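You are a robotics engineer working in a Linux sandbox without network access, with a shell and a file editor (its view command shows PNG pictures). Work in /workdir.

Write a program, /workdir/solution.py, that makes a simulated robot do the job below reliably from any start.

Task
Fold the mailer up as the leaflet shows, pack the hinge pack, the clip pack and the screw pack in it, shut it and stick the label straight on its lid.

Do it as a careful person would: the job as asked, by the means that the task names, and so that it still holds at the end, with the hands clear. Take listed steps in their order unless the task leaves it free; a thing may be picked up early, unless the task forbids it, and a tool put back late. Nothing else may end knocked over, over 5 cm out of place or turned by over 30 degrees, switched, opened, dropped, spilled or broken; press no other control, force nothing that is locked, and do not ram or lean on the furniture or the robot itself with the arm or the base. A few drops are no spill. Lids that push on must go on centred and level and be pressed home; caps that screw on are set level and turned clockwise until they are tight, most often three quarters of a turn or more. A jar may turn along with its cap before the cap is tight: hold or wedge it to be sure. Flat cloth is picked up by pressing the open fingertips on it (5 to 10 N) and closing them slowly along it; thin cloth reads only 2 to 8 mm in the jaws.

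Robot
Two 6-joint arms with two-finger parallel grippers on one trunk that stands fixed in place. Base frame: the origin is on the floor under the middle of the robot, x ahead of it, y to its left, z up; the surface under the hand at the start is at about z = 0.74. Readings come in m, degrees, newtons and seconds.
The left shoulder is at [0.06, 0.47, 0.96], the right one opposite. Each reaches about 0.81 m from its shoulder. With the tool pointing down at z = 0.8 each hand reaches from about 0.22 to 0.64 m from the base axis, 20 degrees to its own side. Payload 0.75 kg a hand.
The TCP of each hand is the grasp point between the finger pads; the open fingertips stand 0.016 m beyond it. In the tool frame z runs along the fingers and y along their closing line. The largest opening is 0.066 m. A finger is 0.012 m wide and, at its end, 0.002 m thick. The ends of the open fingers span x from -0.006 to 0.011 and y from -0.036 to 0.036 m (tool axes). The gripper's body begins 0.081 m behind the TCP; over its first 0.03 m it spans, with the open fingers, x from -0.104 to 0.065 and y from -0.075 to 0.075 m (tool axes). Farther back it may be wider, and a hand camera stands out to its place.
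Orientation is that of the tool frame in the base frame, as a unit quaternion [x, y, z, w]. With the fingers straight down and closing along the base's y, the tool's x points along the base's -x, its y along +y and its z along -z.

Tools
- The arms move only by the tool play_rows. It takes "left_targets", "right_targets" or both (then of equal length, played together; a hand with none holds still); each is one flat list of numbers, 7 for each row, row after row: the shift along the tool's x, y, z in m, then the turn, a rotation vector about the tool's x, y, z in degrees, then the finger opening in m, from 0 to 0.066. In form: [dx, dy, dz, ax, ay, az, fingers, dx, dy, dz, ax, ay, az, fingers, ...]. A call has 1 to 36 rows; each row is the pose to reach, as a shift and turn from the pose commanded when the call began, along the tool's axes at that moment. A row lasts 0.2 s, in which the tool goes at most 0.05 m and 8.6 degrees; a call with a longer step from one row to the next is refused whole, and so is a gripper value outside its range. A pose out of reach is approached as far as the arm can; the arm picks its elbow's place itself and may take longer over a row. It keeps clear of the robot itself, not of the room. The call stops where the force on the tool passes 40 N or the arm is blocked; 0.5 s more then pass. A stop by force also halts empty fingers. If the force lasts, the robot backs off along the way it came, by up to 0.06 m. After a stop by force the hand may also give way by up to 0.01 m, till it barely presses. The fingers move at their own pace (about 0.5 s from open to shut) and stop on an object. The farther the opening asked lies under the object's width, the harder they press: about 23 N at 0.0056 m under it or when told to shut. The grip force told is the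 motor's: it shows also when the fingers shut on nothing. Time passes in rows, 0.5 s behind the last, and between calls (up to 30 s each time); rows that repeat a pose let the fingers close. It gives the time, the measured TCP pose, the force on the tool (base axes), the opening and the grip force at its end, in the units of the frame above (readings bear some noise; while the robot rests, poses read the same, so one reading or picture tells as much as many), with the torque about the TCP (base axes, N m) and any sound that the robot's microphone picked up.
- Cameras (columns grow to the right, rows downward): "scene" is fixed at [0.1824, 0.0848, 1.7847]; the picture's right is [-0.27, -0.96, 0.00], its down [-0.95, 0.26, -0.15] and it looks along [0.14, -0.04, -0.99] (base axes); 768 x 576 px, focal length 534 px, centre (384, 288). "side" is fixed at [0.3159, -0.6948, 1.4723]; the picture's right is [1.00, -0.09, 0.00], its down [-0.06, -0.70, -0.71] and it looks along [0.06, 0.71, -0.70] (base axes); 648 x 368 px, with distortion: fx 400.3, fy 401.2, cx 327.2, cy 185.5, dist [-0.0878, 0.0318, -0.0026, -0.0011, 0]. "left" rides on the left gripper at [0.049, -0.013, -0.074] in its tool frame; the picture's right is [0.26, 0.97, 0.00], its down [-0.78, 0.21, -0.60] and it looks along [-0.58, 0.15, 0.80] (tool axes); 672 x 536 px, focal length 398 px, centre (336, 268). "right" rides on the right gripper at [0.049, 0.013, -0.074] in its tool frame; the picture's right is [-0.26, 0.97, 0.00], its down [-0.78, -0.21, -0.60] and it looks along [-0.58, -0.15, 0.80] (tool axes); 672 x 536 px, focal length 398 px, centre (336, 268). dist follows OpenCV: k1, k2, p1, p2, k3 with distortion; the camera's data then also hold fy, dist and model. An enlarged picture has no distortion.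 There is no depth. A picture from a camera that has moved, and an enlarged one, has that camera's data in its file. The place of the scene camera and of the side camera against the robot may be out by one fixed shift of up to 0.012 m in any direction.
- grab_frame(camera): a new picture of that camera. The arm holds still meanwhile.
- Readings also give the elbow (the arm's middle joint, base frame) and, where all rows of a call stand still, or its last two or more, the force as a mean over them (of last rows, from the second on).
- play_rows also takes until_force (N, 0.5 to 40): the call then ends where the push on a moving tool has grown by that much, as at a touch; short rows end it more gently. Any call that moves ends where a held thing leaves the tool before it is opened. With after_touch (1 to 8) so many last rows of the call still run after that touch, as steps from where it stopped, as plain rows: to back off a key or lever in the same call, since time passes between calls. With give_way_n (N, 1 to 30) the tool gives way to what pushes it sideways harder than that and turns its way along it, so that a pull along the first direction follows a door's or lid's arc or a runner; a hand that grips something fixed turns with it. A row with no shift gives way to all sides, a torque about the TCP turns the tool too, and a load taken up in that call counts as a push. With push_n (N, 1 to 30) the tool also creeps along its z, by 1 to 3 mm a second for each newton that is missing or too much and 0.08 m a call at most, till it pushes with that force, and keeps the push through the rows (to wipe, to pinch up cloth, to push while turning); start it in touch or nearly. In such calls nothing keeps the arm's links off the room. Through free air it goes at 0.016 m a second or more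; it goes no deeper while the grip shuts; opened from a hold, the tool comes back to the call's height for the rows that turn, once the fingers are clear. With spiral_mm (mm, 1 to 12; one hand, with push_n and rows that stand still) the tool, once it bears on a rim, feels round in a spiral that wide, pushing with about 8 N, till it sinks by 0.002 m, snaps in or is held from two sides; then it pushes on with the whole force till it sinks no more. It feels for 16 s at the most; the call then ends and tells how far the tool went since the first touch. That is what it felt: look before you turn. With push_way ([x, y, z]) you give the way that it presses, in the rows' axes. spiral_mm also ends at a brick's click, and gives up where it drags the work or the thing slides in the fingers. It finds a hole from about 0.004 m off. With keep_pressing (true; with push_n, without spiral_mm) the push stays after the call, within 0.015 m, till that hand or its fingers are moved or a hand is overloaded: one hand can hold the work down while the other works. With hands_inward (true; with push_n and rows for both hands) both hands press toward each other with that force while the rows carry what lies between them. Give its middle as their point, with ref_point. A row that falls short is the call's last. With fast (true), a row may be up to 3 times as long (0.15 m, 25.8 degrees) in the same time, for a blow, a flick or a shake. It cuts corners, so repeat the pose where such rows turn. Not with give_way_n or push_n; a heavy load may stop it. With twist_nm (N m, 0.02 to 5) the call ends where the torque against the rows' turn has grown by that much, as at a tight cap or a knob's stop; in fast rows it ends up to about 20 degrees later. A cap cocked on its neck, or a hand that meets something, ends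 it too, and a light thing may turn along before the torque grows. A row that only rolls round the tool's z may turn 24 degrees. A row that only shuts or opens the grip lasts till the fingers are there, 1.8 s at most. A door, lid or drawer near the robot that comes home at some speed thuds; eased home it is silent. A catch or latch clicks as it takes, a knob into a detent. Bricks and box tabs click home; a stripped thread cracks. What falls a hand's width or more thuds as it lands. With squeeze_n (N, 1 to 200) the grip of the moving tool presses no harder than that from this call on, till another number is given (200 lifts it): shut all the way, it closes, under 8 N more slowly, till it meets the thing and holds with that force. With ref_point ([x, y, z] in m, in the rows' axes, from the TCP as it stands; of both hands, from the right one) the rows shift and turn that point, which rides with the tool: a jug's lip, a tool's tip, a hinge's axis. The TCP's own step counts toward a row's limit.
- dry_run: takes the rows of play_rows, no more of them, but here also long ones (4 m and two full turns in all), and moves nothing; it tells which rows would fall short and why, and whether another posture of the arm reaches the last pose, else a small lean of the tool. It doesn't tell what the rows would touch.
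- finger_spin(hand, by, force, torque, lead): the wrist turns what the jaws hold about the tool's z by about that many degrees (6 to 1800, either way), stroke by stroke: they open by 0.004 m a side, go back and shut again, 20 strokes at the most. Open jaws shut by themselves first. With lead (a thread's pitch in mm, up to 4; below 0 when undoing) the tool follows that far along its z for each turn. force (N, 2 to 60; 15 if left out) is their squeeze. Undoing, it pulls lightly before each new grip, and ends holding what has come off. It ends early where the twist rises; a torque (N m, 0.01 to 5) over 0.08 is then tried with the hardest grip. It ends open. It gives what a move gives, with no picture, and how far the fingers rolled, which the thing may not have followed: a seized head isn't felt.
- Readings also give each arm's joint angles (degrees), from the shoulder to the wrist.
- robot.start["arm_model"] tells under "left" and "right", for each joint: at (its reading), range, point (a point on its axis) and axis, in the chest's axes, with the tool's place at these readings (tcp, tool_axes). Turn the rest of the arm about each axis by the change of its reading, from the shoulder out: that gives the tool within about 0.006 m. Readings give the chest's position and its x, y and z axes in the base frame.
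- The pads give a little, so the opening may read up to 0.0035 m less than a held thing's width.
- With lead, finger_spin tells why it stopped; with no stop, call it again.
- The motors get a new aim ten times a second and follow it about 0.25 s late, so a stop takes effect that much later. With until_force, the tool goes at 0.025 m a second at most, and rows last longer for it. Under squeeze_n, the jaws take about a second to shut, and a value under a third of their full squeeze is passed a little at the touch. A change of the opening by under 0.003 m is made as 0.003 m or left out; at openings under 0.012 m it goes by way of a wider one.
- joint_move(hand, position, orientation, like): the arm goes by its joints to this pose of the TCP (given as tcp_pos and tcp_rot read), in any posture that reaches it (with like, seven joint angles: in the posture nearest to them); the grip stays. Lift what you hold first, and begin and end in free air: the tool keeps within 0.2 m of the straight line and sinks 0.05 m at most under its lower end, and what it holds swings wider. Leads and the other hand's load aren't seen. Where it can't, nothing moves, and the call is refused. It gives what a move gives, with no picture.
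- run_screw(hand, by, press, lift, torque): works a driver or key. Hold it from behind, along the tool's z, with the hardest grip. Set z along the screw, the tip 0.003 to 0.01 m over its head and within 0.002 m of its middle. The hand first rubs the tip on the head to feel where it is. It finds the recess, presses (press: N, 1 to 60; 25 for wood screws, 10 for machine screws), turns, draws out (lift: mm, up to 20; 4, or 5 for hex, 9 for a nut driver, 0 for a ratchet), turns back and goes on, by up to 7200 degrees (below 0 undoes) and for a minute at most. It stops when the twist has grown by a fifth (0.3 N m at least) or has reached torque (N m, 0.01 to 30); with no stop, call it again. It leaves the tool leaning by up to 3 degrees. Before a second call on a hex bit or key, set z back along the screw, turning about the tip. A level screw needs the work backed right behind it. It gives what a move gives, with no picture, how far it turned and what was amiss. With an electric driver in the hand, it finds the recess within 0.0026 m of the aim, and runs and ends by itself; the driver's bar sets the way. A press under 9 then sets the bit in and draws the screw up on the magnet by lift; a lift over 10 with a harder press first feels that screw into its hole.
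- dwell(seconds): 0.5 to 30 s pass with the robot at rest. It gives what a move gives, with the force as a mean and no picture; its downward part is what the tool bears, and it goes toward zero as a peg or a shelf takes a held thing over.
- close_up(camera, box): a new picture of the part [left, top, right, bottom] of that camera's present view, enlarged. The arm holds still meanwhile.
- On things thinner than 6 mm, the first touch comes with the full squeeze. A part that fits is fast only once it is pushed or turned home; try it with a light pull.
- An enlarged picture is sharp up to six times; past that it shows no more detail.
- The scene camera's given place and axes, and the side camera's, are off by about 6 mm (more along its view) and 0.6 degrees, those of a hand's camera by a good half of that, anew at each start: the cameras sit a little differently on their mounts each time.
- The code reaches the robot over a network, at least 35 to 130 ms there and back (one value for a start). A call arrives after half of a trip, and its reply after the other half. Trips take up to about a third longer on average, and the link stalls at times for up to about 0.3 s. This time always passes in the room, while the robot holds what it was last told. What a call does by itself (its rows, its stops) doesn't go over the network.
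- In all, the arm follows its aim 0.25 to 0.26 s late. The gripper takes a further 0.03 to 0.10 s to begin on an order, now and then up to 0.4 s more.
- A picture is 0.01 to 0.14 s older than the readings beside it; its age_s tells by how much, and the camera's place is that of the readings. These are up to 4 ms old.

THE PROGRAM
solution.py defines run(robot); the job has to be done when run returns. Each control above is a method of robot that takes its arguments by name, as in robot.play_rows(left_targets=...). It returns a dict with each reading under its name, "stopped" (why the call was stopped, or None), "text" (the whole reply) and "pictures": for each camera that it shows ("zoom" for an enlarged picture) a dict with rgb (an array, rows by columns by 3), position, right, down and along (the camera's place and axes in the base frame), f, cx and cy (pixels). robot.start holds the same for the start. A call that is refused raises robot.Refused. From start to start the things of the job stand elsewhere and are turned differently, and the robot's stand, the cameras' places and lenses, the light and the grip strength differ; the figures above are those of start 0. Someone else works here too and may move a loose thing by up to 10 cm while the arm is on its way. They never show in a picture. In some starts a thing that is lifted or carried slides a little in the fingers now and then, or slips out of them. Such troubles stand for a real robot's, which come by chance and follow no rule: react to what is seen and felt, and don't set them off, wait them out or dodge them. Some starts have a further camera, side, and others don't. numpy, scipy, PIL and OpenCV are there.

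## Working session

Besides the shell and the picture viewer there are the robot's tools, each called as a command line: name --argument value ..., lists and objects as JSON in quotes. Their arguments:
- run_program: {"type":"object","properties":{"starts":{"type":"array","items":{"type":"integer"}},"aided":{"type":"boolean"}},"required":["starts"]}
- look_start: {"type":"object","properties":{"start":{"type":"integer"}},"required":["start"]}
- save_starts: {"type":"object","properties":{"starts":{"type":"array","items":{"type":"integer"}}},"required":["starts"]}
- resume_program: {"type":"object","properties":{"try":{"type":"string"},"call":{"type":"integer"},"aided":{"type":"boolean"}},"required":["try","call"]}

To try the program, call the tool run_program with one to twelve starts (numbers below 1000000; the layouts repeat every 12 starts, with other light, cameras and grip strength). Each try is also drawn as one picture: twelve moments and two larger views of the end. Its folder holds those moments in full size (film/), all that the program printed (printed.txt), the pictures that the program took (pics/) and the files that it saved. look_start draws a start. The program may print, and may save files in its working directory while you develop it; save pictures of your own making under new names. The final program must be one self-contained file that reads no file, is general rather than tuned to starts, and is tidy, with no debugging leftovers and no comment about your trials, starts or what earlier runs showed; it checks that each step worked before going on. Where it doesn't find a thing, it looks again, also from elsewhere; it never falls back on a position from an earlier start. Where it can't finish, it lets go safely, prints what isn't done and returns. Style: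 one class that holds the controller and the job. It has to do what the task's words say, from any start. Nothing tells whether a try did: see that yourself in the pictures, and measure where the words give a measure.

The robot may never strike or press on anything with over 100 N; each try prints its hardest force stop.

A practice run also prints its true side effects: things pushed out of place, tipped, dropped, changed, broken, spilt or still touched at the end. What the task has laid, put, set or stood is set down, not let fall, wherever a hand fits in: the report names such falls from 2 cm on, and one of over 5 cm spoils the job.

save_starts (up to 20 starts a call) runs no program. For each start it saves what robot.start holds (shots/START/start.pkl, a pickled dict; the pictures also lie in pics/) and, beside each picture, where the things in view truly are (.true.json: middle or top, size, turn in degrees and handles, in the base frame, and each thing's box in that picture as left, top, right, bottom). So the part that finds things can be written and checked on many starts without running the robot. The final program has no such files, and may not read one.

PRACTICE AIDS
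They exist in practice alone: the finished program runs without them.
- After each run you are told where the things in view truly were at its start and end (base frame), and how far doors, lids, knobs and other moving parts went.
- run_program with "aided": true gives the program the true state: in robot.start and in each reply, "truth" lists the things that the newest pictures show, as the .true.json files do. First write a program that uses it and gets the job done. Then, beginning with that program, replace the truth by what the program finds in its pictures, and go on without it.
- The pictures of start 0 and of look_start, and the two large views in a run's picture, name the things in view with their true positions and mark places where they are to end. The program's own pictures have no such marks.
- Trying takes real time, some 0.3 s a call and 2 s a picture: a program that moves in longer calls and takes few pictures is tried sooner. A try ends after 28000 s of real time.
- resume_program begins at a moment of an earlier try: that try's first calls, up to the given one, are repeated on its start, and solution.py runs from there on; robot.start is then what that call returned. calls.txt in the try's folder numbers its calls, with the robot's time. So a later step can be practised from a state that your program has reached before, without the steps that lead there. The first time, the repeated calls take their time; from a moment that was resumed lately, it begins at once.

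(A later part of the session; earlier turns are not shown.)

```bash
cd /workdir && sed -n 268,330p src/a_head.py; cat src/c_cal.py
```

```text
# and opening of the hand; the push along x and z. RAISE works with the lower finger and ROLL with the upper one.
RAISE = [(216, 45, 80, 66, 0, 0), (216, 7, 80, 66, 0, 0), (203, 8, 80, 66, -0.8, 0), (196, 19, 80, 66, -1.5, 0.3),
         (186, 30, 80, 66, -1.5, 0.3), (162, 59, 78, 66, -1.2, 0.1), (131, 81, 72, 50, -1.1, -0.1),
         (95, 88, 69, 40, -1, -0.5), (66, 81, 69, 36, -1, -1), (58, 66, 69, 36, -0.7, -1.6), (57, 52, 69, 36, -0.3, -1.7)]
ROLL = [(152, 100, 69, 46, 0, 0), (140, 67, 69, 46, 0, 0), (128, 67, 69, 46, -0.5, 0), (105, 72, 69, 46, -1.2, -0.3),
        (80, 69, 69, 46, -1.2, -0.8), (56, 65, 69, 46, -2.5, -1), (63, 57, 76, 37, -2.5, -2.5), (69, 51, 82, 30, -2.5, -4),
        (70, 44, 86, 29, -2, -4), (70, 30, 88, 29, -1.5, -4), (70, 12, 89, 29, -0.5, -4), (71, 12, 89, 28, 0, 0)]
PINCH = [(x, 12, 89, opening, 0, 0) for x, opening in ((78, 21), (83, 16), (87, 12), (89, 9), (89, 6))]
# The stroke that shuts the lid, with the far finger on the lid and the near one on the tuck flap. Each row: the
# lid's angle; y of the far finger, as on the flat blank; pitch and opening of the hand; the push along y and z.
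TIP_LID = [(-7, 198, 97, 66, 0, 0), (15, 198, 97, 66, -1.3, -0.4), (40, 198, 97, 66, -1, -1.2), (60, 198, 95, 66, -0.7, -2),
           (80, 198, 90, 66, -0.3, -3)]
STRADDLE = [(60, 198, 95, 66, -0.3, -0.6), (38, 200, 99, 66, 0, 0), (32, 184, 103, 66, 0, 0), (46, 176, 102, 66, -0.2, -0.3)]
PRESS_LID = [(74, 176, 66, 41, 0.3, -6), (79, 176, 80, 41, 0, -7), (82, 176, 82, 58, 0, -5), (90, 176, 82, 58, 0, -14)]


def blank_edges():
    """Points on the blank's plain edges, their outward normals, and which of them belong to slots."""
    points, normals, slot = [], [], []
    for k, polygon in enumerate([OUTLINE] + SLOTS):
        for a, b in zip(polygon, np.roll(polygon, -1, 0)):
            length, (x, y) = norm(b - a), abs(a + b) / 2
            if length < 8 or x > 214 or (97 < x < 146 and 53 < y < 58):
                continue
            t = (b - a) / length
            for u in np.linspace(2, length - 2, max(2, int(length / 4))):
                points.append([*(a + t * u), 3])
                normals.append([t[1], -t[0], 0])
                slot.append(k > 0)
    return A(points), A(normals), A(slot)


EDGE, EDGE_OUT, EDGE_SLOT = blank_edges()


class View:
    """A picture with its pinhole camera: axes (right, down, along as columns) and place."""

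    def __init__(self, picture):
        self.rgb, self.hand = picture["rgb"], None
        self.f, self.centre = picture["f"], A([picture["cx"], picture["cy"]])
        u, _, v = np.linalg.svd(np.c_[picture["right"], picture["down"], picture["along"]])
        self.axes, self.place = u @ v, 1000 * A(picture["position"], float)
        self.soft = cv2.GaussianBlur(self.rgb.astype(np.float32), (0, 0), 0.7)

    def pixel(self, points):
        q = (points - self.place) @ self.axes
        return self.centre + self.f * q[..., :2] / np.maximum(q[..., 2:], 1.0)

    def point(self, pixels, height):
        """Where the rays through these pixels meet a level plane."""
        ray = np.concatenate([(pixels - self.centre) / self.f, np.ones_like(pixels[..., :1])], -1) @ self.axes.T
        return self.place + ray * (height - self.place[2]) / ray[..., 2:]

    def holds(self, pixels, margin=4):
        return ((pixels > margin) & (pixels < A(self.rgb.shape[1::-1]) - margin)).all(-1)

    def edges(self, image, points, along, outward, reach, hidden=None, ridge=False):
        """Seeks the sharpest fall of `image` across each edge point, or its ridge, within `reach` pixels.

        Gives the pixels found, the edge normals in the picture and the size of the fall."""
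        at = self.pixel(points)
        t = self.pixel(points + along) - at
    # ------------------------------------------------------------------ cameras and calibration
    def scene_view(self, middle=None, width=None):
        """A picture of the scene camera; with a middle (base frame), enlarged to that width there."""
        if middle is None:
            view = View(self.call("grab_frame", camera="scene")["pictures"]["scene"])
        else:
            size = A(self.scene.rgb.shape[1::-1])
            half = size / 2 * min(1, width * self.scene.f / norm(middle - self.scene.place) / size[0])
            at = np.clip(self.scene.pixel(middle), half, size - half)
            box = [int(v) for v in (*(at - half), *(at + half))]
            view = View(self.call("close_up", camera="scene", box=box)["pictures"]["zoom"])
        view.told = view.place, view.axes
        view.place, view.axes = view.place + self.scene_fix[:3], rotation(self.scene_fix[3:]) @ view.axes
        return view

    def hand_view(self, h):
        view = View(self.call("grab_frame", camera=h)["pictures"][h])
        place, tool = self.reading(h)
        view.hand, view.joints = h, self.joints(h)
        view.seat = (view.place - place) @ tool, tool.T @ view.axes
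        return self.seat(view)

    def seat(self, view, own=False):
        """Puts a hand camera where it truly is, in the base frame or in that of its own fingertips."""
        place, tool = (np.zeros(3), np.eye(3)) if own else self.true_pose(view.hand, view.joints)
        mount = self.mount[view.hand]
        view.place, view.axes = place + tool @ (view.seat[0] + mount[:3]), tool @ rotation(mount[3:]) @ view.seat[1]
        return view

    def plan_view(self, view, height, pitch=3.0):
        """The picture as a map of a level plane; gives it with the base coordinates of its pixels."""
        grid = np.stack([*np.meshgrid(np.arange(100, 800, pitch), np.arange(-600, 650, pitch), indexing="ij")], -1)
        at = view.pixel(np.dstack([grid, np.full(grid.shape[:2], height)])).astype(np.float32) - 0.5
        return cv2.remap(view.soft, at[..., 0], at[..., 1], cv2.INTER_LINEAR), grid

    @staticmethod
    def cardness(rgb):
        """From 0 to 1: how much a colour looks like brown card."""
        r, g, b = np.moveaxis(rgb, -1, 0)
        warmth, hue = (r - b) / (r + b + 10), (g - b) / (np.maximum(r - b, 0) + 3)
        return np.clip((warmth - 0.07) / 0.08, 0, 1) * (warmth < 0.62) * (hue > 0.25) * (hue < 1.0)

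    def seek_blank(self):
        """Finds the flat blank anywhere on the table; gives its frame as (x, y, yaw)."""
        colours, grid = self.plan_view(self.scene_view(), self.table + 3, 4.0)
        card = cv2.copyMakeBorder(self.cardness(colours).astype(np.float32) - 0.5, *[72] * 4, cv2.BORDER_CONSTANT, value=-0.5)
        best = (-1,)
        for yaw in range(0, 360, 3):
            shape = np.zeros((145, 145), np.uint8)
            corners = (OUTLINE @ turn("z", yaw)[:2, :2].T / 4 + 72)[:, ::-1]
            cv2.fillPoly(shape, [np.round(corners * 16).astype(np.int32)], 1, shift=4)
            pattern = 2.0 * shape - cv2.dilate(shape, np.ones((9, 9), np.uint8))
            _, score, _, (j, i) = cv2.minMaxLoc(cv2.matchTemplate(card, pattern.astype(np.float32), cv2.TM_CCORR))
            best = max(best, (2 * score / abs(pattern).sum(), *grid[i, j], yaw))
        if best[0] < 0.55:
            raise Trouble("the blank is not to be seen")
        return A(best[1:])

    def blank_marks(self, view, frame, table, reach, hidden=None):
        """Edge points of the flat blank as a picture shows them: which, at what pixel, normal and weight."""
        axes = turn("z", frame[2])
        points, outward = EDGE @ axes.T + [frame[0], frame[1], table], EDGE_OUT @ axes.T
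        brown = view.soft[..., 0] - view.soft[..., 2]
        at, normal, fall = view.edges(brown, points, np.cross([0, 0, 1], outward), outward, reach, hidden)
        good = (fall > 0.25 * np.percentile(brown, 85)) & ((points - view.place) @ view.axes[:, 2] > 20)
        good &= ~EDGE_SLOT | (reach <= 8)
        facing = ((view.place - points) * outward).sum(1) / norm(view.place - points) > 0.15
        return good, at[good], normal[good], np.where(facing, 0.3, 1.0)[good]

    @staticmethod
    def blank_misfit(view, frame, table, marks):
        good, at, normal, weight = marks
        points = EDGE[good] @ turn("z", frame[2]).T + [frame[0], frame[1], table]
        return weight * ((view.pixel(points) - at) * normal).sum(1)

    def find_blank(self):
        """Sets the mailer's frame from the scene camera's view of the flat blank; gives that view."""
        frame = self.seek_blank()
        view = self.scene_view(A([*frame[:2], self.table]) + turn("z", frame[2]) @ [0, 50, 0], 660)
        for reach in (16, 8, 4, 3):
            marks = self.blank_marks(view, frame, self.table, reach)
            frame = least_squares(lambda x: self.blank_misfit(view, x, self.table, marks), frame,
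                                  loss="cauchy", f_scale=reach / 6).x
        self.origin, self.yaw = A([*frame[:2], self.table]), wrap(frame[2])
        return view

    @staticmethod
    def finger_points(opening, back):
        """Corners of both fingers so far behind their ends: [finger, inner or outer, -x or +x side]."""
        half, thick, slope_in, slope_out, slope_low, slope_high = FINGER
        back = A(back, float)[:, None, None, None]
        x = A([-half, half]) + back * A([-slope_low, slope_high])
        y = A([-1, 1])[:, None, None] * (opening / 2 + A([[0], [thick]]) + back * A([[slope_in], [slope_out]]))
        return np.stack(np.broadcast_arrays(x, y, -back), -1)

    def finger_edges(self, opening):
        """Points, directions and outward ways of the fingers' outline as their own camera sees it."""
        c = self.finger_points(opening, np.r_[0, np.linspace(3, 28, 12)])
        points, along, outward = [], [], []
        for k in (0, 1):
            for line, out in ((c[1:, k, 1, 1], c[1:, k, 1, 1] - c[1:, k, 0, 0]),
                              (c[1:, k, 0, 0], c[1:, k, 0, 0] - c[1:, k, 1, 1]),
                              (np.linspace(*c[0, k, 0], 12)[2:-2], A([[0, 1 - 2 * k, 1.0]] * 8))):
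                points += [line]
                along += [np.gradient(line, axis=0)]
                outward += [0.1 * out]
        return map(np.vstack, (points, along, outward))

    def finger_mask(self, view, margin):
        """The part of a hand camera's picture that its open fingers hide."""
        mask = np.zeros(view.rgb.shape[:2], np.uint8)
        self.seat(view, own=True)
        corners = self.finger_points(66, [0, 55])
        for k in (0, 1):
            hull = cv2.convexHull(view.pixel(corners[:, k].reshape(-1, 3)).clip(-9999, 9999).astype(np.int32))
            cv2.fillConvexPoly(mask, hull, 1)
        self.seat(view)
        return cv2.dilate(mask, np.ones((2 * margin + 1,) * 2, np.uint8))

    def finger_marks(self, views, reach):
        view = self.seat(views[0], own=True)
        dark = -np.mean([v.soft[..., 0] for v in views], 0)
        at, normal, fall = view.edges(dark, *self.finger_edges(66), reach)
        return at, normal * (fall > 8)[:, None]

    def finger_misfit(self, view, marks):
        points = next(self.finger_edges(66))
        return ((self.seat(view, own=True).pixel(points) - marks[0]) * marks[1]).sum(1)

    def survey(self):
        """Pictures of the blank by both hand cameras."""
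        views = []
        for h in HANDS:
            for pose in SURVEY:
                place, tool = posed(h, pose[3:], *pose[:3])
                self.fly(**{h: (self.local([*HOME, TABLE] + turn("z", -90) @ place), turn("z", -90 - self.yaw) @ tool, 66)})
                self.call("dwell", seconds=0.5)
                views.append(self.hand_view(h))
            self.park(h)
        return views

    def fit_mount(self, views):
        """Fits a hand camera's place to the outline of its fingers; gives their edge marks."""
        h = views[0].hand

        def misfit(mount):
            self.mount[h] = mount
            return np.r_[self.finger_misfit(views[0], marks), mount / ARM_SPREAD[15:]]

        for reach in (30, 15, 6, 3):
            marks = self.finger_marks(views, reach)
            self.mount[h] = least_squares(misfit, self.mount[h], loss="cauchy", f_scale=max(1, reach / 6)).x
        return self.finger_marks(views, 3)

    def calibrate(self, views):
        """Fits the errors of the arms, the camera mounts and the blank's frame to the hand cameras' pictures."""
        own = {h: [v for v in views if v.hand == h] for h in HANDS}
        fingers = {h: self.fit_mount(own[h]) for h in HANDS}
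        hidden = {h: self.finger_mask(own[h][0], 7) for h in HANDS}
        spread = np.r_[12, 12, 1, 1.5, ARM_SPREAD, ARM_SPREAD]
        prior = np.r_[self.origin[:2], self.yaw, TABLE, np.zeros(42)]
        x = np.concatenate([prior[:4]] + [part[h] for h in HANDS for part in (self.zero, self.shift, self.wrist, self.mount)])

        def adopt(x):
            for h, errors in zip(HANDS, x[4:].reshape(2, -1)):
                self.zero[h], self.shift[h], self.wrist[h], self.mount[h] = np.split(errors, [6, 9, 15])

        def misfits(x):
            adopt(x)
            return ([3 * self.finger_misfit(own[h][0], fingers[h]) for h in HANDS]
                    + [self.blank_misfit(self.seat(v), x[:3], x[3], m) for v, m in zip(views, marks)])

        for reach in (60, 40, 24, 14, 8, 5, 4):
            adopt(x)
            marks = [self.blank_marks(self.seat(v), x[:3], x[3], reach, hidden[v.hand]) for v in views]
            scale, leeway = max(reach / 5, 1), spread * (1 if reach < 20 else np.r_[[1] * 4, [*[1] * 6, *[0.2] * 9, *[1] * 6] * 2])
            for _ in range(4):
                error = np.concatenate(misfits(x))
                slope = A([(np.concatenate(misfits(x + 0.01 * e)) - error) / 0.01 for e in np.eye(len(x))]).T
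                weight = 1 / (1 + (error / scale) ** 2) / (4 * scale) ** 2
                x = x - np.linalg.solve(slope.T * weight @ slope + np.diag(leeway ** -2.0),
                                        slope.T @ (weight * error) + (x - prior) / leeway ** 2)
        self.fit_error = [abs(e) for e in misfits(x)[2:]]
        self.table, self.origin, self.yaw = x[3], x[[0, 1, 3]], wrap(x[2])
        return all(sum((e < 2).sum() for e, v in zip(self.fit_error, views) if v.hand == h) > 400 for h in HANDS)

    def fix_scene(self, view):
        """Shifts and turns the scene camera so that it sees the blank where the hands do."""
        frame, (place, axes), x = [*self.origin[:2], self.yaw], view.told, self.scene_fix

        def misfit(x):
            view.place, view.axes = place + x[:3], rotation(x[3:]) @ axes
            return np.r_[self.blank_misfit(view, frame, self.table, marks), 4 * x / [8, 8, 9, 0.5, 0.5, 0.5]]

        for reach in (45, 20, 8, 4, 3):
            marks = self.blank_marks(view, frame, self.table, reach)
            x = least_squares(misfit, x, loss="soft_l1", f_scale=max(1, reach / 6)).x
            misfit(x)
        self.scene_fix = x
```

```bash
cd /workdir && cat src/c_see.py src/d_place.py
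```

```text
    # ------------------------------------------------------------------ seeing the folded mailer
    def placed(self, state):
        """Axes, shift and flat outline of each panel in the base frame."""
        frame, origin = turn("z", state["yaw"]), A([state["x"], state["y"], self.table])
        return {key: (frame @ axes, origin + frame @ shift, shape) for key, (axes, shift, shape) in panels(state).items()}

    def sketch(self, view, state):
        """The mailer as a view from above would show it: 1 on its faces and 2 on cut edges that face up."""
        image, parts = np.zeros(view.rgb.shape[:2], np.uint8), []
        for key, (axes, shift, shape) in self.placed(state).items():
            face = shape @ axes[:, :2].T + shift
            cuts = CUTS[key] @ axes.T + shift
            along = cuts[:, 1] - cuts[:, 0]
            upward = np.cross(along, axes[:, 2]) / norm(along)[:, None]
            upward *= np.sign(((cuts[:, 0] - face.mean(0)) * upward).sum(1))[:, None]
            parts.append((face[:, 2].max(), [face, face + 3 * axes[:, 2]], cuts[upward[:, 2] > 0.6]))
        for _, faces, cuts in sorted(parts, key=lambda part: part[0]):
            for face in np.round(16 * view.pixel(A(faces)) - 8).astype(np.int32):
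                cv2.fillPoly(image, [face], 1, shift=4)
            cv2.polylines(image, np.round(16 * view.pixel(cuts) - 8).astype(np.int32), False, 2, 2, shift=4)
        return image

    def hidden(self, view):
        """The part of a view that the arms hide."""
        if view.hand:
            return self.finger_mask(view, 7)
        mask = np.zeros(view.rgb.shape[:2], np.uint8)
        for h in HANDS:
            q = self.joints(h)
            (place, tool), links = self.true_pose(h, q), chain(h, q + self.zero[h])[1][1:4]
            wider = np.outer([1, 1, 1, 0, 0, 0, 0], [0, self.opening(h) / 2, 0]) + 5
            parts = [place + A(list(product(*zip(low - more, high + more)))) @ tool.T for (low, high), more in zip(HAND_BOXES, wider)]
            parts += [(ends[:, None] + 110 * (CUBE - UP / 2)).reshape(-1, 3) for ends in (links[:2], links[1:])]
            for part in parts:
                cv2.fillConvexPoly(mask, cv2.convexHull(view.pixel(part).clip(-9999, 9999).astype(np.int32)), 1)
        return mask

    def evidence(self, view):
        """Per pixel, what speaks for a face of the card, what for the dashes of a cut edge, and what is hidden."""
        red, blue, hidden = view.soft[..., 0], view.soft[..., 2], self.hidden(view)
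        ground = view.point(np.moveaxis(np.indices(red.shape)[::-1], 0, -1).astype(float), self.table)
        warmth = (red - blue) / (red + blue + 10)
        rough = (self.cardness(view.soft) > 0.5) & (abs(ground[..., :2] - [400, 0]) < [250, 480]).all(-1)
        if rough.mean() < 0.003:
            raise Trouble("the mailer is not to be seen")
        card, table = np.median(warmth[rough]), np.median(warmth[~rough])
        face = np.clip(((warmth - table) / (card - table) - 0.68) / 0.3, -0.5, 0.5) * rough - 0.5 * ~rough
        grey = view.soft.mean(2)
        dashes = np.sqrt(cv2.cornerMinEigenVal(grey, 5).clip(0)) / (cv2.blur(grey, (7, 7)) + 25)
        return face * (hidden == 0), cv2.GaussianBlur(dashes, (0, 0), 1.2) * rough / 0.012, hidden

    def refine(self, view, evidence, state, expected, spread):
        """Draws the mailer's outline and cut edges onto those in the view; also gives the share of its outline found."""
        (_, dashes, hidden), keys = evidence, list(state)

        def rim(values, offset=0):
            axes, shift, _ = zip(*self.placed(dict(zip(keys, values))).values())
            axes, shift = A(axes)[RIM_PANEL], A(shift)[RIM_PANEL]
            return (axes @ (RIM + offset * UP)[..., None])[..., 0] + shift, (axes @ RIM_ALONG[..., None])[..., 0], axes[..., 2]

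        def misfit(values):
            error = ((view.pixel(rim(values, offset)[0]) - at) * normal).sum(1)[good]
            return np.r_[np.arcsinh(error / leeway) / 2, (values - [expected[k] for k in keys]) / [spread[k] for k in keys]]

        values = A([state[key] for key in keys])
        for reach in (9, 5, 3):
            image, (points, along, thick) = self.sketch(view, dict(zip(keys, values))), rim(values)
            across = unit(np.cross(along, points - view.place))
            drawn = [map_coordinates(image, view.pixel(points + k * across).T[::-1] - 0.5, order=0) for k in (-2.8, 0, 2.8)]
            shown = map_coordinates(hidden, view.pixel(points).T[::-1] - 0.5, order=0) == 0
            outward = across * np.where(drawn[2] == 0, 1, -1)[:, None]
            cut, outline = drawn[1] == 2, (drawn[0] == 0) != (drawn[2] == 0)
            offset = (~cut * 1.5 * np.sign((thick * outward).sum(1)))[:, None]
            edge = view.edges(view.soft[..., 0] - view.soft[..., 2], rim(values, offset)[0], along, outward, reach)
            ridge = view.edges(dashes, points, along, outward, reach, ridge=True)
            at, normal, leeway = np.where(cut[:, None], ridge[0], edge[0]), edge[1], reach / 4
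            good = np.where(cut, ridge[2] > 1.5, outline & (edge[2] > 8)) & shown
            values = least_squares(misfit, values, max_nfev=5).x
        return dict(zip(keys, values)), (edge[2] > 8)[outline & shown].sum() / ((outline & shown).sum() + 1)

    def fit(self, view, doubtful=()):
        """Fits the mailer's frame and creases to a view and tells how well; the doubtful creases may be at any angle."""
        evidence = face, dashes, hidden = self.evidence(view)
        cut = (np.maximum(face, 0) + np.minimum(dashes, 2.5) - 0.8) * (hidden == 0)
        area, creases = (norm(self.origin - view.place) / view.f) ** 2, self.folds
        state = expected = {"x": self.origin[0], "y": self.origin[1], "yaw": self.yaw, **creases}
        spread = {**dict.fromkeys(creases, 1.5), "front": 6, "back": 6, "x": 30, "y": 30, "yaw": 30}
        choices = {key: [side_folds(key[1], angles) for angles in SIDE_STATES] if key[0] == "outer"
                   else LID_STATES if key == "lid"
                   else [{key: a} for a in np.arange(-30 if key[0] in EARS else 0, 120, 2.0)] for key in doubtful}
        spread.update({key: 30 for choice in choices.values() for key in choice[0]})

        def score(state):
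            image = self.sketch(view, state)
            strain = sum(4 * abs(state[key] - angle) / spread[key] for key, angle in creases.items())
            return area * (face[image == 1].sum() + cut[image == 2].sum()) - strain

        for step in (8, 4, 4, 2):
            for key in (key for key in state if spread[key] > 2):
                changes = [{key: state[key] + way * step / (1 + (key == "yaw"))} for way in (0, -1, 1)]
                state = max(({**state, **change} for change in changes + choices.get(key, []) * (step > 2)), key=score)
        state, share = self.refine(view, evidence, state, expected, spread)
        self.origin, self.yaw = A([state.pop("x"), state.pop("y"), self.table]), state.pop("yaw")
        self.folds = {key: state[key] if spread[key] > 2 else angle for key, angle in creases.items()}
        return share

    def seek_mailer(self):
        """Finds the mailer, as far as it is folded, anywhere on the table."""
        view = self.scene_view()
        face = self.evidence(view)[0]
        card = cv2.morphologyEx((face > 0).astype(np.uint8), cv2.MORPH_CLOSE, np.ones((5, 5), np.uint8))
        _, _, sizes, middles = cv2.connectedComponentsWithStats(card)
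        seen, found = view.point(middles[1 + sizes[1:, 4].argmax()], self.table + 30), []
        for yaw in np.arange(-180, 180, 5.0) + self.yaw:
            state = {"x": seen[0], "y": seen[1], "yaw": yaw, **self.folds}
            drawn = view.point(np.argwhere(self.sketch(view, state)).mean(0)[::-1], self.table + 30)
            state["x"], state["y"] = (2 * seen - drawn)[:2]
            gain = face[self.sketch(view, state) > 0].sum() * (1 - abs(yaw - self.yaw) / 1200)
            found.append((gain, state["x"], state["y"], wrap(yaw)))
        _, x, y, self.yaw = max(found)
        self.origin = A([x, y, self.table])

    def look(self, *doubtful):
        """Takes the hands away and measures the mailer anew; seeks it if it is not where it was."""
        self.park(*HANDS)
        folds, results = self.folds, []
        for attempt in range(3):
            self.folds = folds
            if attempt:
                self.seek_mailer()
            view = self.scene_view(self.world([0, 40, 30]), 600)
            more = ("front", "back") if attempt == 2 else ()
            results.append((self.fit(view, (*doubtful, *more)), self.origin, self.yaw, self.folds))
            if results[-1][0] > 0.75:
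                break
        share, self.origin, self.yaw, self.folds = max(results, key=lambda result: result[0])
        if share < 0.5:
            raise Trouble("the mailer is not as it should be")
        return view

    def view_room(self):
        """Notes the post bin and the label feeder as things to keep clear of."""
        view, inside = self.scene_view(), True
        for height in (35, 90):
            colours, grid = self.plan_view(view, self.table + height, 14)
            red, green, blue = np.moveaxis(colours, -1, 0)
            inside = inside & (green - blue > 0.55 * (green + 15)) & (red > 0.95 * green) & (grid[..., 0] > 520)
        rim = grid[cv2.morphologyEx(inside.astype(np.uint8), cv2.MORPH_OPEN, np.ones((2, 2), np.uint8)) > 0]
        x, y, _, yaw = self.seek_label(view)[:4]
        feeder = A(list(product(range(-60, 61, 15), range(-20, 101, 15), [FEEDER_HEIGHT]))) @ turn("z", yaw).T
        self.room = np.vstack([ROOM, feeder + [x, y, self.table]]
                              + [np.c_[rim, np.full(len(rim), self.table + height)] for height in (35, 90)])


    # ------------------------------------------------------------------ placing the blank
    def press(self, force, inward=0, height=30, **poses):
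        """Comes down on (place, tool axes[, opening]) and keeps pressing there."""
        self.fly(**{h: (p[0] + height * UP, p[1], p[2] if len(p) > 2 else 0) for h, p in poses.items()})
        self.play({h: self.path(h, [(p[0] + [0, 0, 8],)], 13) for h, p in poses.items()})
        self.settle(*poses)
        self.play({h: self.path(h, [(p[0],), (None, None, None, inward - force * UP)]) for h, p in poses.items()})
        for _ in range(3):
            sunk = {h: self.lag(h)[2] for h in poses if self.lag(h)[2] < -2.5}
            if not sunk:
                return
            if any(self.pose(h)[0][2] < poses[h][0][2] - 12 for h in sunk):
                break
            self.play({h: self.path(h, [(self.aim(h)[0] + [0, 0, depth],)]) for h, depth in sunk.items()})
        raise Trouble("a hand finds nothing to press on")

    def release(self, *hands, up=30):
        """Takes the push off, parts the fingers, which may have caught the card, and lifts the hands."""
        self.play({h: self.path(h, [(None, None, None, 0 * UP), (None, None, max(10, self.grip[h])), (None,),
                                    (self.aim(h)[0] + up * UP,)], 15) for h in hands})

    def fingertip_for(self, h, track):
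        """The steepest tool axes with which a hand can follow these places over the table, or None."""
        if self.world(track)[:, 0].min() < 270:
            return None
        tools = (pointing(55 * SIDE[h] - self.yaw, pitch, 30 * SIDE[h]) for pitch in (85, 72, 60))
        return next((tool for tool in tools if all(self.easy(h, place, tool) for place in track)), None)

    def plan_drag(self):
        """Tracks and tool axes for two fingertips that drag the flat blank a stretch towards its home."""
        middle, rest = A([0, 62, 0.0]), wrap(-90 - self.yaw)
        spots = A([(x, y, 3) for x in range(-200, 201, 20) for y in range(-90, 241, 20)
                   if cv2.pointPolygonTest(OUTLINE.astype(np.float32), (x, y), True) > 16])
        for most, farthest in ((65, 150), (45, 150), (30, 100), (15, 80), (0, 50)):
            angle = np.clip(rest, -most, most)
            goal = [*HOME, 0] + turn("z", -90) @ middle - [55 * min(1, abs(rest - angle) / 20), 0, -self.table]
            shift = self.local(goal) - middle
            shift *= min(1, farthest / (norm(shift) + 1e-6))
            tracks = np.stack([middle + u * shift + (spots - middle) @ turn("z", u * angle).T for u in np.linspace(0, 1, 5)], 1)
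            options = [[(track, tool) for track in tracks for tool in [self.fingertip_for(h, track)] if tool is not None]
                       for h in HANDS]
            pairs = sorted(product(*options), key=lambda pair: (
                abs(norm(pair[0][0][0] - pair[1][0][0]) - 240) + 0.5 * norm(pair[0][0][0] + pair[1][0][0] - 2 * middle)
                + 400 * (pair[0][1][2, 2] + pair[1][1][2, 2])))
            for (left, left_tool), (right, right_tool) in pairs:
                if (self.world(left) - self.world(right))[:, 1].min() > 110 and all(
                        clearance(a + HAND @ left_tool.T, b, right_tool) > 32 for a, b in zip(left, right)):
                    return {"left": (left, left_tool), "right": (right, right_tool)}
        raise Trouble("the blank is out of reach")

    def drag(self, tracks, force=12):
        """Presses fingertips on the card and slides it along their tracks."""
        self.press(force, **{h: (track[0], tool) for h, (track, tool) in tracks.items()})
        count = int(max(norm(np.diff(track, axis=0)).max() for track, _ in tracks.values()) / 10) + 1
        plans = {}
        for h, (track, _) in tracks.items():
            track = track - track[0] + self.aim(h)[0]
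            places = np.vstack([np.linspace(a, b, count + 1)[1:] for a, b in zip(track, track[1:])])
            ways = np.repeat(np.diff(track, axis=0), count, 0)
            pushes = 0.3 * force * ways / (norm(ways)[:, None] + 2) - [0, 0, force]
            plans[h] = self.path(h, [(place, None, None, push) for place, push in zip(places, pushes)])
        self.play(plans)
        self.release(*tracks)

    def end_spot(self, h):
        """Where, and with what tool axes, shut fingers can press on their own end of the mailer.

        On a rolled wall the fingers stand side by side: one under the other would dig into its top."""
        if self.folds["inner", SIDE[h]] > 80:
            return posed(h, (93, -14, 61), 180, 28)
        place, tool = posed(h, (80 if self.folds["outer", SIDE[h]] < 30 else 50, -14, 3), 180, 78, -90)
        return place, turn("x", 6) @ tool

    def hold_end(self, h):
        """Holds the mailer down at the hand's own end: by its floor, astride the wall there, unless it is packed."""
        if self.folds["inner", SIDE[h]] <= 80:
            self.press(18, **{h: self.end_spot(h)})
        elif any(map(self.in_mailer, self.packs)):
            self.press(16, inward=[-1.3 * SIDE[h], 0, 0], **{h: (*self.end_spot(h), 36)})
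        else:
            place, tool = posed(h, (103, -14, 3), 180, 90, -90)
            self.press(20, height=75, **{h: (place, turn("x", 6) @ tool, 60)})

    def bring(self, goal):
        """Slides the mailer till it lies square at that place; it takes two hands to turn it or once it is packed."""
        for _ in range(4):
            shift, angle = self.local([*goal, self.table]), wrap(-90 - self.yaw)
            if norm(shift) < 14 and abs(angle) < 5:
                return
            if abs(angle) > 4 or any(map(self.in_mailer, self.packs)):
                spots, angle = {h: self.end_spot(h) for h in HANDS}, np.clip(angle, -25, 25)
            else:
                h = "left" if self.origin[1] + goal[1] > 30 else "right"
                spots, angle = {h: posed(h, (15, -12, 3), 150, 84, -120)}, 0
            self.drag({h: (A([u * shift + turn("z", u * angle) @ place for u in (0, 0.5, 1)]),
                           turn("z", angle) @ tool) for h, (place, tool) in spots.items()})
            carried = {name: self.local(self.packs[name][0]) for name in self.packs if self.in_mailer(name)}
            self.origin, self.yaw = self.world(shift), self.yaw + angle
            self.packs.update({name: (self.world(foot), self.packs[name][1] + angle, self.packs[name][2]) for name, foot in carried.items()})
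            self.look()

    def at_home(self):
        return norm(self.origin[:2] - HOME) < 9 and abs(wrap(self.yaw + 90)) < 3

    def get_ready(self):
        """Calibrates hands and cameras on the flat blank and brings it before the robot, lid away."""
        self.park(*HANDS)
        self.find_blank()
        for _ in range(5):
            before, at_home = self.world(OUTLINE @ np.eye(2, 3)), self.at_home()
            views = self.survey()
            view = self.find_blank()
            if norm(self.world(OUTLINE @ np.eye(2, 3)) - before).max() > 3:
                continue
            good = self.calibrate(views)
            self.fix_scene(view)
            if good and at_home:
                return
            for _ in range(10):
                if self.at_home():
                    break
                self.drag(self.plan_drag())
                self.park(*HANDS)
                self.find_blank()
        raise Trouble("the blank could not be placed and measured")
```

```bash
cd /workdir && cat src/e_fold.py src/g_shut.py
```

```text
    # ------------------------------------------------------------------ ways of folding
    def give(self, h, way):
        """How many mm the fingertips yield to each newton along that way."""
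        axes, points, tip, _ = chain(h, self.goal[h])
        levers = np.cross(axes, tip - points) @ turn("z", self.yaw) @ way
        return (levers ** 2 / STIFFNESS).sum() / 1000

    def swing(self, h, stops, within=1.5, most=5):
        """Follows stops along a flap's arc, then pushes on along it till the fingertips are at the last one."""
        self.go(h, *stops, step=10)
        way, push, more = unit(stops[-1][0] - stops[-2][0]), self.push[h], 0
        for _ in range(5):
            short = -self.lag(h) @ way
            if abs(short) < within or more >= most:
                break
            more = min(most, more + 0.8 * short / self.give(h, way))
            print('  more', round(short, 1), round(more, 1))
            self.go(h, (None, None, None, push + more * way), (None,))

    def stroke(self, h, panel, keys, angle, push=1):
        """The stop of a stroke at that angle of the panel's crease."""
        keys = A(keys, float)
        x, y, z, azimuth, pitch, roll, opening, force = (np.interp(angle, keys[:, 0], column) for column in keys.T[1:])
        point, tool = posed(h, (x, y, z), azimuth, pitch, roll)
        axes, shift, _ = panels({**self.folds, panel: angle})[panel]
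        across = tool[:, 1] * np.sign(tool[2, 1])
        return axes @ point + shift + opening / 2 * across, tool, opening, push * force * axes[:, 2]

    def fold(self, h, panel, keys, start, end, step=5):
        """Takes a panel from its rest to that angle, holds it while the crease sets and lets it spring back."""
        self.swing(h, [self.stroke(h, panel, keys, a, np.clip((a - start) / 30, 0, 1))
                       for a in np.linspace(start, end, 2 + int((end - start) / step))])
        self.call("dwell", seconds=9)
        self.show('held', h); self.ang()
        rest = SET * end
        self.go(h, *[self.stroke(h, panel, keys, a, max(0, a - rest) / (end - rest))
                     for a in np.arange(end, rest - 15, -8)], step=15)
        self.folds[panel] = rest
        if panel in ("front", "back") and end > 140:        # the flat ears were bent back on the side walls
            self.folds.update({(panel + " ear", side): -20.0 for side in (-1, 1)})

    def push_over(self, h, panel, keys, end, lead, step=5):
        """Folds a panel with shut fingers that come up behind it from `lead` away."""
        start = self.folds[panel] - 4
        place, tool, _, push = self.stroke(h, panel, keys, start)
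        place = place - lead * unit(push)
        self.fly(**{h: (place - 70 * tool[:, 2], tool, 0)})
        self.go(h, (place,), step=20)
        self.settle(h, within=2.5)
        self.fold(h, panel, keys, start, end, step)
        self.back_off(h, 70)

    def crank(self, h, edge, tool, radius, angle, force, lift, aside=0):
        """Lifts a flat flap by its edge: the lower pad is pushed against it and takes it along on its arc."""
        across = tool[:, 1] * np.sign(tool[2, 1])
        edge, inward = edge + 33 * across, unit(across * [1, 1, 0])
        self.fly(**{h: (edge - 9 * inward + 30 * UP, tool, 66)})
        for force in force * A([1, 1.1, 1.2]):
            self.go(h, (edge - 9 * inward + 6 * UP,), step=13)
            self.settle(h, within=1.2)
            self.go(h, (edge - 8 * inward,), (None, None, None, -4 * UP), step=3)
            foot = edge + self.lag(h)[2] * UP
            self.go(h, *[(foot - 8 * (1 - u) * inward, None, None, 3 * u * inward - 1.5 * UP) for u in (0.25, 0.5, 0.75, 1)])
            self.go(h, (None, None, None, 3 * inward - 5 * UP), (None,))
            self.go(h, (None, None, None, force * (inward + aside) - 4 * UP), (None, None, None, force * (inward + aside)))
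            met, top, stops = self.lag(h) @ inward, np.radians(angle), []
            if met > 9:
                raise Trouble("the finger missed a flap's edge")
            for a in np.r_[1.5 / radius, np.linspace(3 / radius, top, int(radius * top / 2.5))]:
                radial, along = np.cos(a) * inward - np.sin(a) * UP, np.cos(a) * UP + np.sin(a) * inward
                stops.append((foot + (max(met, 0) + radius) * inward - radius * radial, None, None,
                              force * min(1, 1.75 - 1.5 * a) * (radial + aside) + lift * min(4 * a, 1) * along))
            self.go(h, *stops)
            slipped = self.lag(h) @ radial > 8
            print('crank', force, (foot - edge)[2].round(1), round(met, 1), self.lag(h), slipped)
            self.go(h, (None, None, None, 0 * UP), (self.aim(h)[0] * UP + (edge - 9 * inward) * [1, 1, 0],), step=15)
            if not slipped:
                return
        raise Trouble("a flap keeps slipping off the finger")

    def back_off(self, h, length=60):
        """Draws a hand back along its fingers."""
        place, tool = self.aim(h)
        self.go(h, (None, None, None, 0 * UP), (place - length * tool[:, 2],))

    # ------------------------------------------------------------------ the walls
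    def lift_back(self, attempt):
        """Gets a finger under the left wing and turns lid and back wall up like a page."""
        self.press(22, right=(A([70, 180, 3.0]), pointing(170, 60)))
        self.crank("left", *posed("left", (132.7, 180, 0), 180, 82, 90), 45, 32, 4.5 + attempt, 1.3)
        self.release("right")
        self.press(22, right=(A([25, -22, 6.0]), pointing(90, 55), 66))
        place, tool = self.stroke("left", "back", PAGE, 0)[:2]
        self.go("left", (place + [-30, 0, -2], tool), step=15)
        self.settle("left")
        self.go("left", (place + [-26, 0, -8.5],), (place + [-3, 0, -8.5], None, None, [0.6, 0, 0]), step=4)
        self.fold("left", "back", PAGE, 0, 88)
        self.folds["wing", -1] = 13
        self.back_off("left")
        self.release("right")

    def crease_back(self, attempt):
        """Pushes the raised lid over from behind, so that the back wall is left standing."""
        self.press(22, right=(A([202, -10, 6.0]), pointing(180, 84, 180), 66))
        if self.folds["back"] < 66:
            self.push_over("left", "back", BACK, 128, 7)
        self.push_over("left", "back", BACK_LOW, 151 + 3 * attempt, 8)
        self.release("right")

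    def raise_front(self, attempt):
        """Lifts the front wall by its edge if it lies flat, and pushes it over so that it is left standing."""
        self.press(22, right=(A([71, 22, 3.0]), pointing(174, 45, 93)))
        if self.folds["front"] < 15:
            self.crank("left", *posed("left", (-57, -109, 0), 90, 79, 90), 55, 45, 6.5, 2.4, A([0.1, 0, 0]))
            self.folds["front"] = 22
            self.ang('cranked')
        start = max(24, self.folds["front"] - 7)
        place, tool = self.stroke("left", "front", FRONT, start)[:2]
        self.fly(left=(place + [0, -13, 45], tool, 66))
        self.go("left", (place + [0, -13, 0],), step=15)
        self.settle("left")
        self.go("left", (place,), step=5)
        self.fold("left", "front", FRONT, start, 152 + 3 * attempt)
        self.go("left", (self.aim("left")[0] + [0, -5, 50],))
        self.release("right", up=15)

    def ears_in(self, h):
        return all(self.folds[name, SIDE[h]] > 72 for name in EARS) and min(self.folds["front"], self.folds["back"]) > 84

    def fold_ears(self, h, attempt):
        """Pushes the ears of one end in, low down where their walls give least, and sets the walls upright again."""
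        for name in EARS:
            ear = name, SIDE[h]
            if self.folds[ear] <= 72:
                self.push_over(h, ear, EARS[name], 149 + 4 * attempt, 10 if self.folds[ear] > 10 else 24, 8)
        for wall in NUDGE:
            if not self.locked or self.folds[wall] <= 84:
                self.nudge(h, wall)

    def nudge(self, h, wall):
        """Pushes a wall upright again; folding an ear leans it outward."""
        stops = [self.stroke(h, wall, NUDGE[wall], angle, 0.5) for angle in range(62, 101, 4)]
        place, tool = stops[0][:2]
        self.fly(**{h: (place - 60 * tool[:, 2], tool, 0)})
        self.go(h, *stops, (None,), (None,), step=15)
        self.show('nudged', h); self.ang()
        self.go(h, *[(*stop[:3], 0 * UP) for stop in stops[-3::-2]], step=15)
        self.back_off(h)

    def side_stops(self, h, keys, finger):
        """The stops of a stroke across a side's creases; finger is 1 for the lower one and -1 for the upper."""
        stops = []
        for x, z, pitch, opening, push_x, push_z in keys:
            place, tool = posed(h, (x, -17, z), 180, pitch, -90)
            tool = turn("x", 5) @ tool
            stops.append((place + finger * opening / 2 * tool[:, 1] * np.sign(-SIDE[h] * tool[0, 1]), tool, opening,
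                          A([SIDE[h] * push_x, 0, push_z])))
        return stops

    def raise_side(self, h, attempt):
        """Lifts a side by its edge and pushes it over the ears, so that its creases are set."""
        stops = self.side_stops(h, RAISE, 1)
        if self.folds["top", SIDE[h]] < 15:
            self.crank(h, *posed(h, (212.7, -8, 0), 180, 82, -90), 59, 45, 4 + attempt, 1.1)
        else:
            self.fly(**{h: (stops[0][0] + 60 * UP, *stops[0][1:3])})
        self.ang('cranked')
        self.go(h, *stops[:2], step=15)
        self.settle(h, within=1.5)
        self.go(h, *stops[2:], step=8)
        self.call("dwell", seconds=5)
        self.ang('raised')
        self.go(h, *[(*stop[:3], 0 * UP) for stop in stops[:-4:-1]], (stops[-5][0] + 35 * UP,), step=15)
        self.folds.update(side_folds(SIDE[h], (66, 59, 6)))

    def roll_side(self, h):
        """Turns the inner wall over and down, and pinches it to the outer wall till its tabs are over the slots."""
        stops = self.side_stops(h, ROLL, -1)
        self.fly(**{h: stops[0][:3]})
        self.go(h, *stops[1:8], step=7)
        self.ang()
        self.go(h, *stops[8:], step=4)
        self.ang()
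        for stop in self.side_stops(h, PINCH, -1):
            self.go(h, stop, (None,), squeeze_n=20)
        self.ang()
        self.go(h, (None, None, 0), (None,), squeeze_n=5)
        self.go(h, (None, None, 0, -16 * UP), (None,), (None,))
        self.ang()
        self.go(h, (None, None, 30, 0 * UP), (None,), (self.aim(h)[0] + 70 * UP,))
        self.folds.update({(name, SIDE[h]): 90.0 for name in ("front ear", "back ear", "outer", "top", "inner")})

    def lock_side(self, h):
        """Presses on a rolled wall so that its tabs click into the floor."""
        place, tool = posed(h, (93, -14, 60), 180, 80, -90)
        self.go(h, (place + 12 * UP, turn("x", 5) @ tool, 0), step=15)
        self.settle(h)
        self.go(h, (place,), (place - 2 * UP, None, None, -16 * UP), (None,), step=4)
        self.ang()
        self.release(h, up=60)

    def close_side(self, h, attempt):
        """Rolls a raised side over the ears and locks it; each of its two tabs clicks as it takes."""
        if attempt == 0:
            self.clicks = 0
        self.roll_side(h)
        self.lock_side(h)
        print('clicks', self.clicks)
        if self.clicks >= 2:
            self.locked.add(SIDE[h])

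    # ------------------------------------------------------------------ the lid
    def crease_wing(self, h, angle):
        """Pushes a wing over while the other hand, astride the front wall, presses on the floor."""
        holder, stops = OTHER[h], []
        for y, z, pitch in ((-62, 85, 72), (-61, 28, 75), (-65, 13, 86), (-66, 3, 90)):
            place, tool = posed(holder, (0, y, z), 90, pitch, 82)
            stops.append((place, turn("y", 7 * SIDE[holder]) @ tool, 56))
        self.fly(**{holder: stops[0]})
        self.settle(holder, within=3)
        self.go(holder, *stops[1:3], step=15)
        self.settle(holder, within=1.5)
        self.go(holder, stops[3], (None, None, None, -22 * UP), step=6)
        self.ang('held')
        self.push_over(h, ("wing", SIDE[h]), WING, angle, 14, 7)
        self.go(holder, (None, None, None, 0 * UP), *stops[2::-1], step=15)

    def crease_tuck(self, h, angle):
        """Clamps the tuck flap by its corner and turns it about its crease."""
        def stop(angle, opening, back=0):
            axes, shift, _ = panels({**self.folds, "tuck": angle})["tuck"]
            place, tool = posed(h, (52, 238, 1.5), 208, 0, -90)
            return axes @ (place - back * tool[:, 2]) + shift, axes @ tool, opening

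        start, rest = self.folds["tuck"], SET * angle
        self.fly(**{h: stop(start, 36, 60)})
        self.go(h, stop(start, 36), step=20)
        self.settle(h, within=1.5)
        self.go(h, stop(start, 0), (None,), squeeze_n=12)
        self.ang('clamped')
        self.go(h, *[(*stop(a, 0), [0, 0.8, 0]) for a in np.linspace(start, angle, 20)[1:]])
        self.call("dwell", seconds=4)
        self.ang('tuck')
        self.go(h, *[(*stop(a, 0), 0 * UP) for a in np.linspace(angle, rest, 8)[1:]])
        self.go(h, stop(rest, 26), (None,), stop(rest, 26, 60))
        self.folds["tuck"] = rest

    def shut_stops(self, h, keys):
        stops = []
        for lid, y, pitch, opening, push_y, push_z in keys:
            tool = turn("y", 14 * SIDE[h]) @ pointing(90, pitch, -90 * SIDE[h])
            far = spot({"back": 91, "lid": lid - 1}, "lid", -8 * SIDE[h], y, 0)
            stops.append((far - opening / 2 * tool[:, 1] * np.sign(tool[1, 1]), tool, opening, A([0, push_y, push_z])))
        return stops

    def pinch_stop(self, h, lid, tuck):
        """The stop at which the fingertips hold lid and tuck flap at these angles."""
        folds = {"back": 91, "lid": lid - 1, "tuck": tuck}
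        _, y, z = spot(folds, "lid", 0, 176, 0) - spot(folds, "tuck", 0, 254, 0)
        pitch = 92 - np.degrees(np.arctan2(z, y))
        return self.shut_stops(h, [(lid, 176, pitch, min(66, np.hypot(y, z)), -0.2, -0.3 - (lid - 46) / 12)])[0]

    def tuck_in(self, h, most):
        """Tips the lid forward and pinches the tuck flap in, to that angle, as it nears the front wall."""
        tipped = self.folds["lid"] > 35
        stops = self.shut_stops(h, STRADDLE[1:] if tipped else TIP_LID)
        self.fly(**{h: (stops[0][0] + 55 * UP, *stops[0][1:3])})
        self.go(h, stops[0], step=20)
        if not tipped:
            self.go(h, *stops[1:], step=8)
            self.call("dwell", seconds=8)
        self.go(h, *self.shut_stops(h, STRADDLE[2:] if tipped else STRADDLE), step=12)
        self.ang('rest')
        for tuck in np.linspace(72, most, 8):
            place, tool, opening, push = self.pinch_stop(h, 47, tuck)
            self.go(h, (place, tool, None, push), (place, tool, opening), squeeze_n=20)
        self.ang('pinched')
        for lid, less in ((54, 0), (61, 0), (66, 3), (70, 10)):
            self.go(h, self.pinch_stop(h, lid, most - less), step=5)
            self.ang(lid)

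    def shut_lid(self, h, attempt):
        """Gets the tuck flap behind the front wall and presses the lid home."""
        stops = self.shut_stops(h, PRESS_LID)
        if self.folds["lid"] < 68:
            self.tuck_in(h, 128 + 4 * attempt)
        else:
            stops = stops[2:]
            self.fly(**{h: (stops[0][0] + 50 * UP, *stops[0][1:3])})
        self.go(h, *stops, step=5)
        self.call("dwell", seconds=8)
        self.ang('shut')
        self.release(h, up=50)
        self.folds.update(LID_STATES[-1])

    def lid_is_shut(self):
        """Measures the lid from the side, as a view from above does not show how high it stands."""
        self.fly(left=(*posed("left", (150, -10, 200), 180, 50), 66))
        self.call("dwell", seconds=0.5)
        frame = self.origin, self.yaw
        self.fit(self.hand_view("left"), ["lid"])
        self.origin, self.yaw = frame
        return self.folds["lid"] > 82
```

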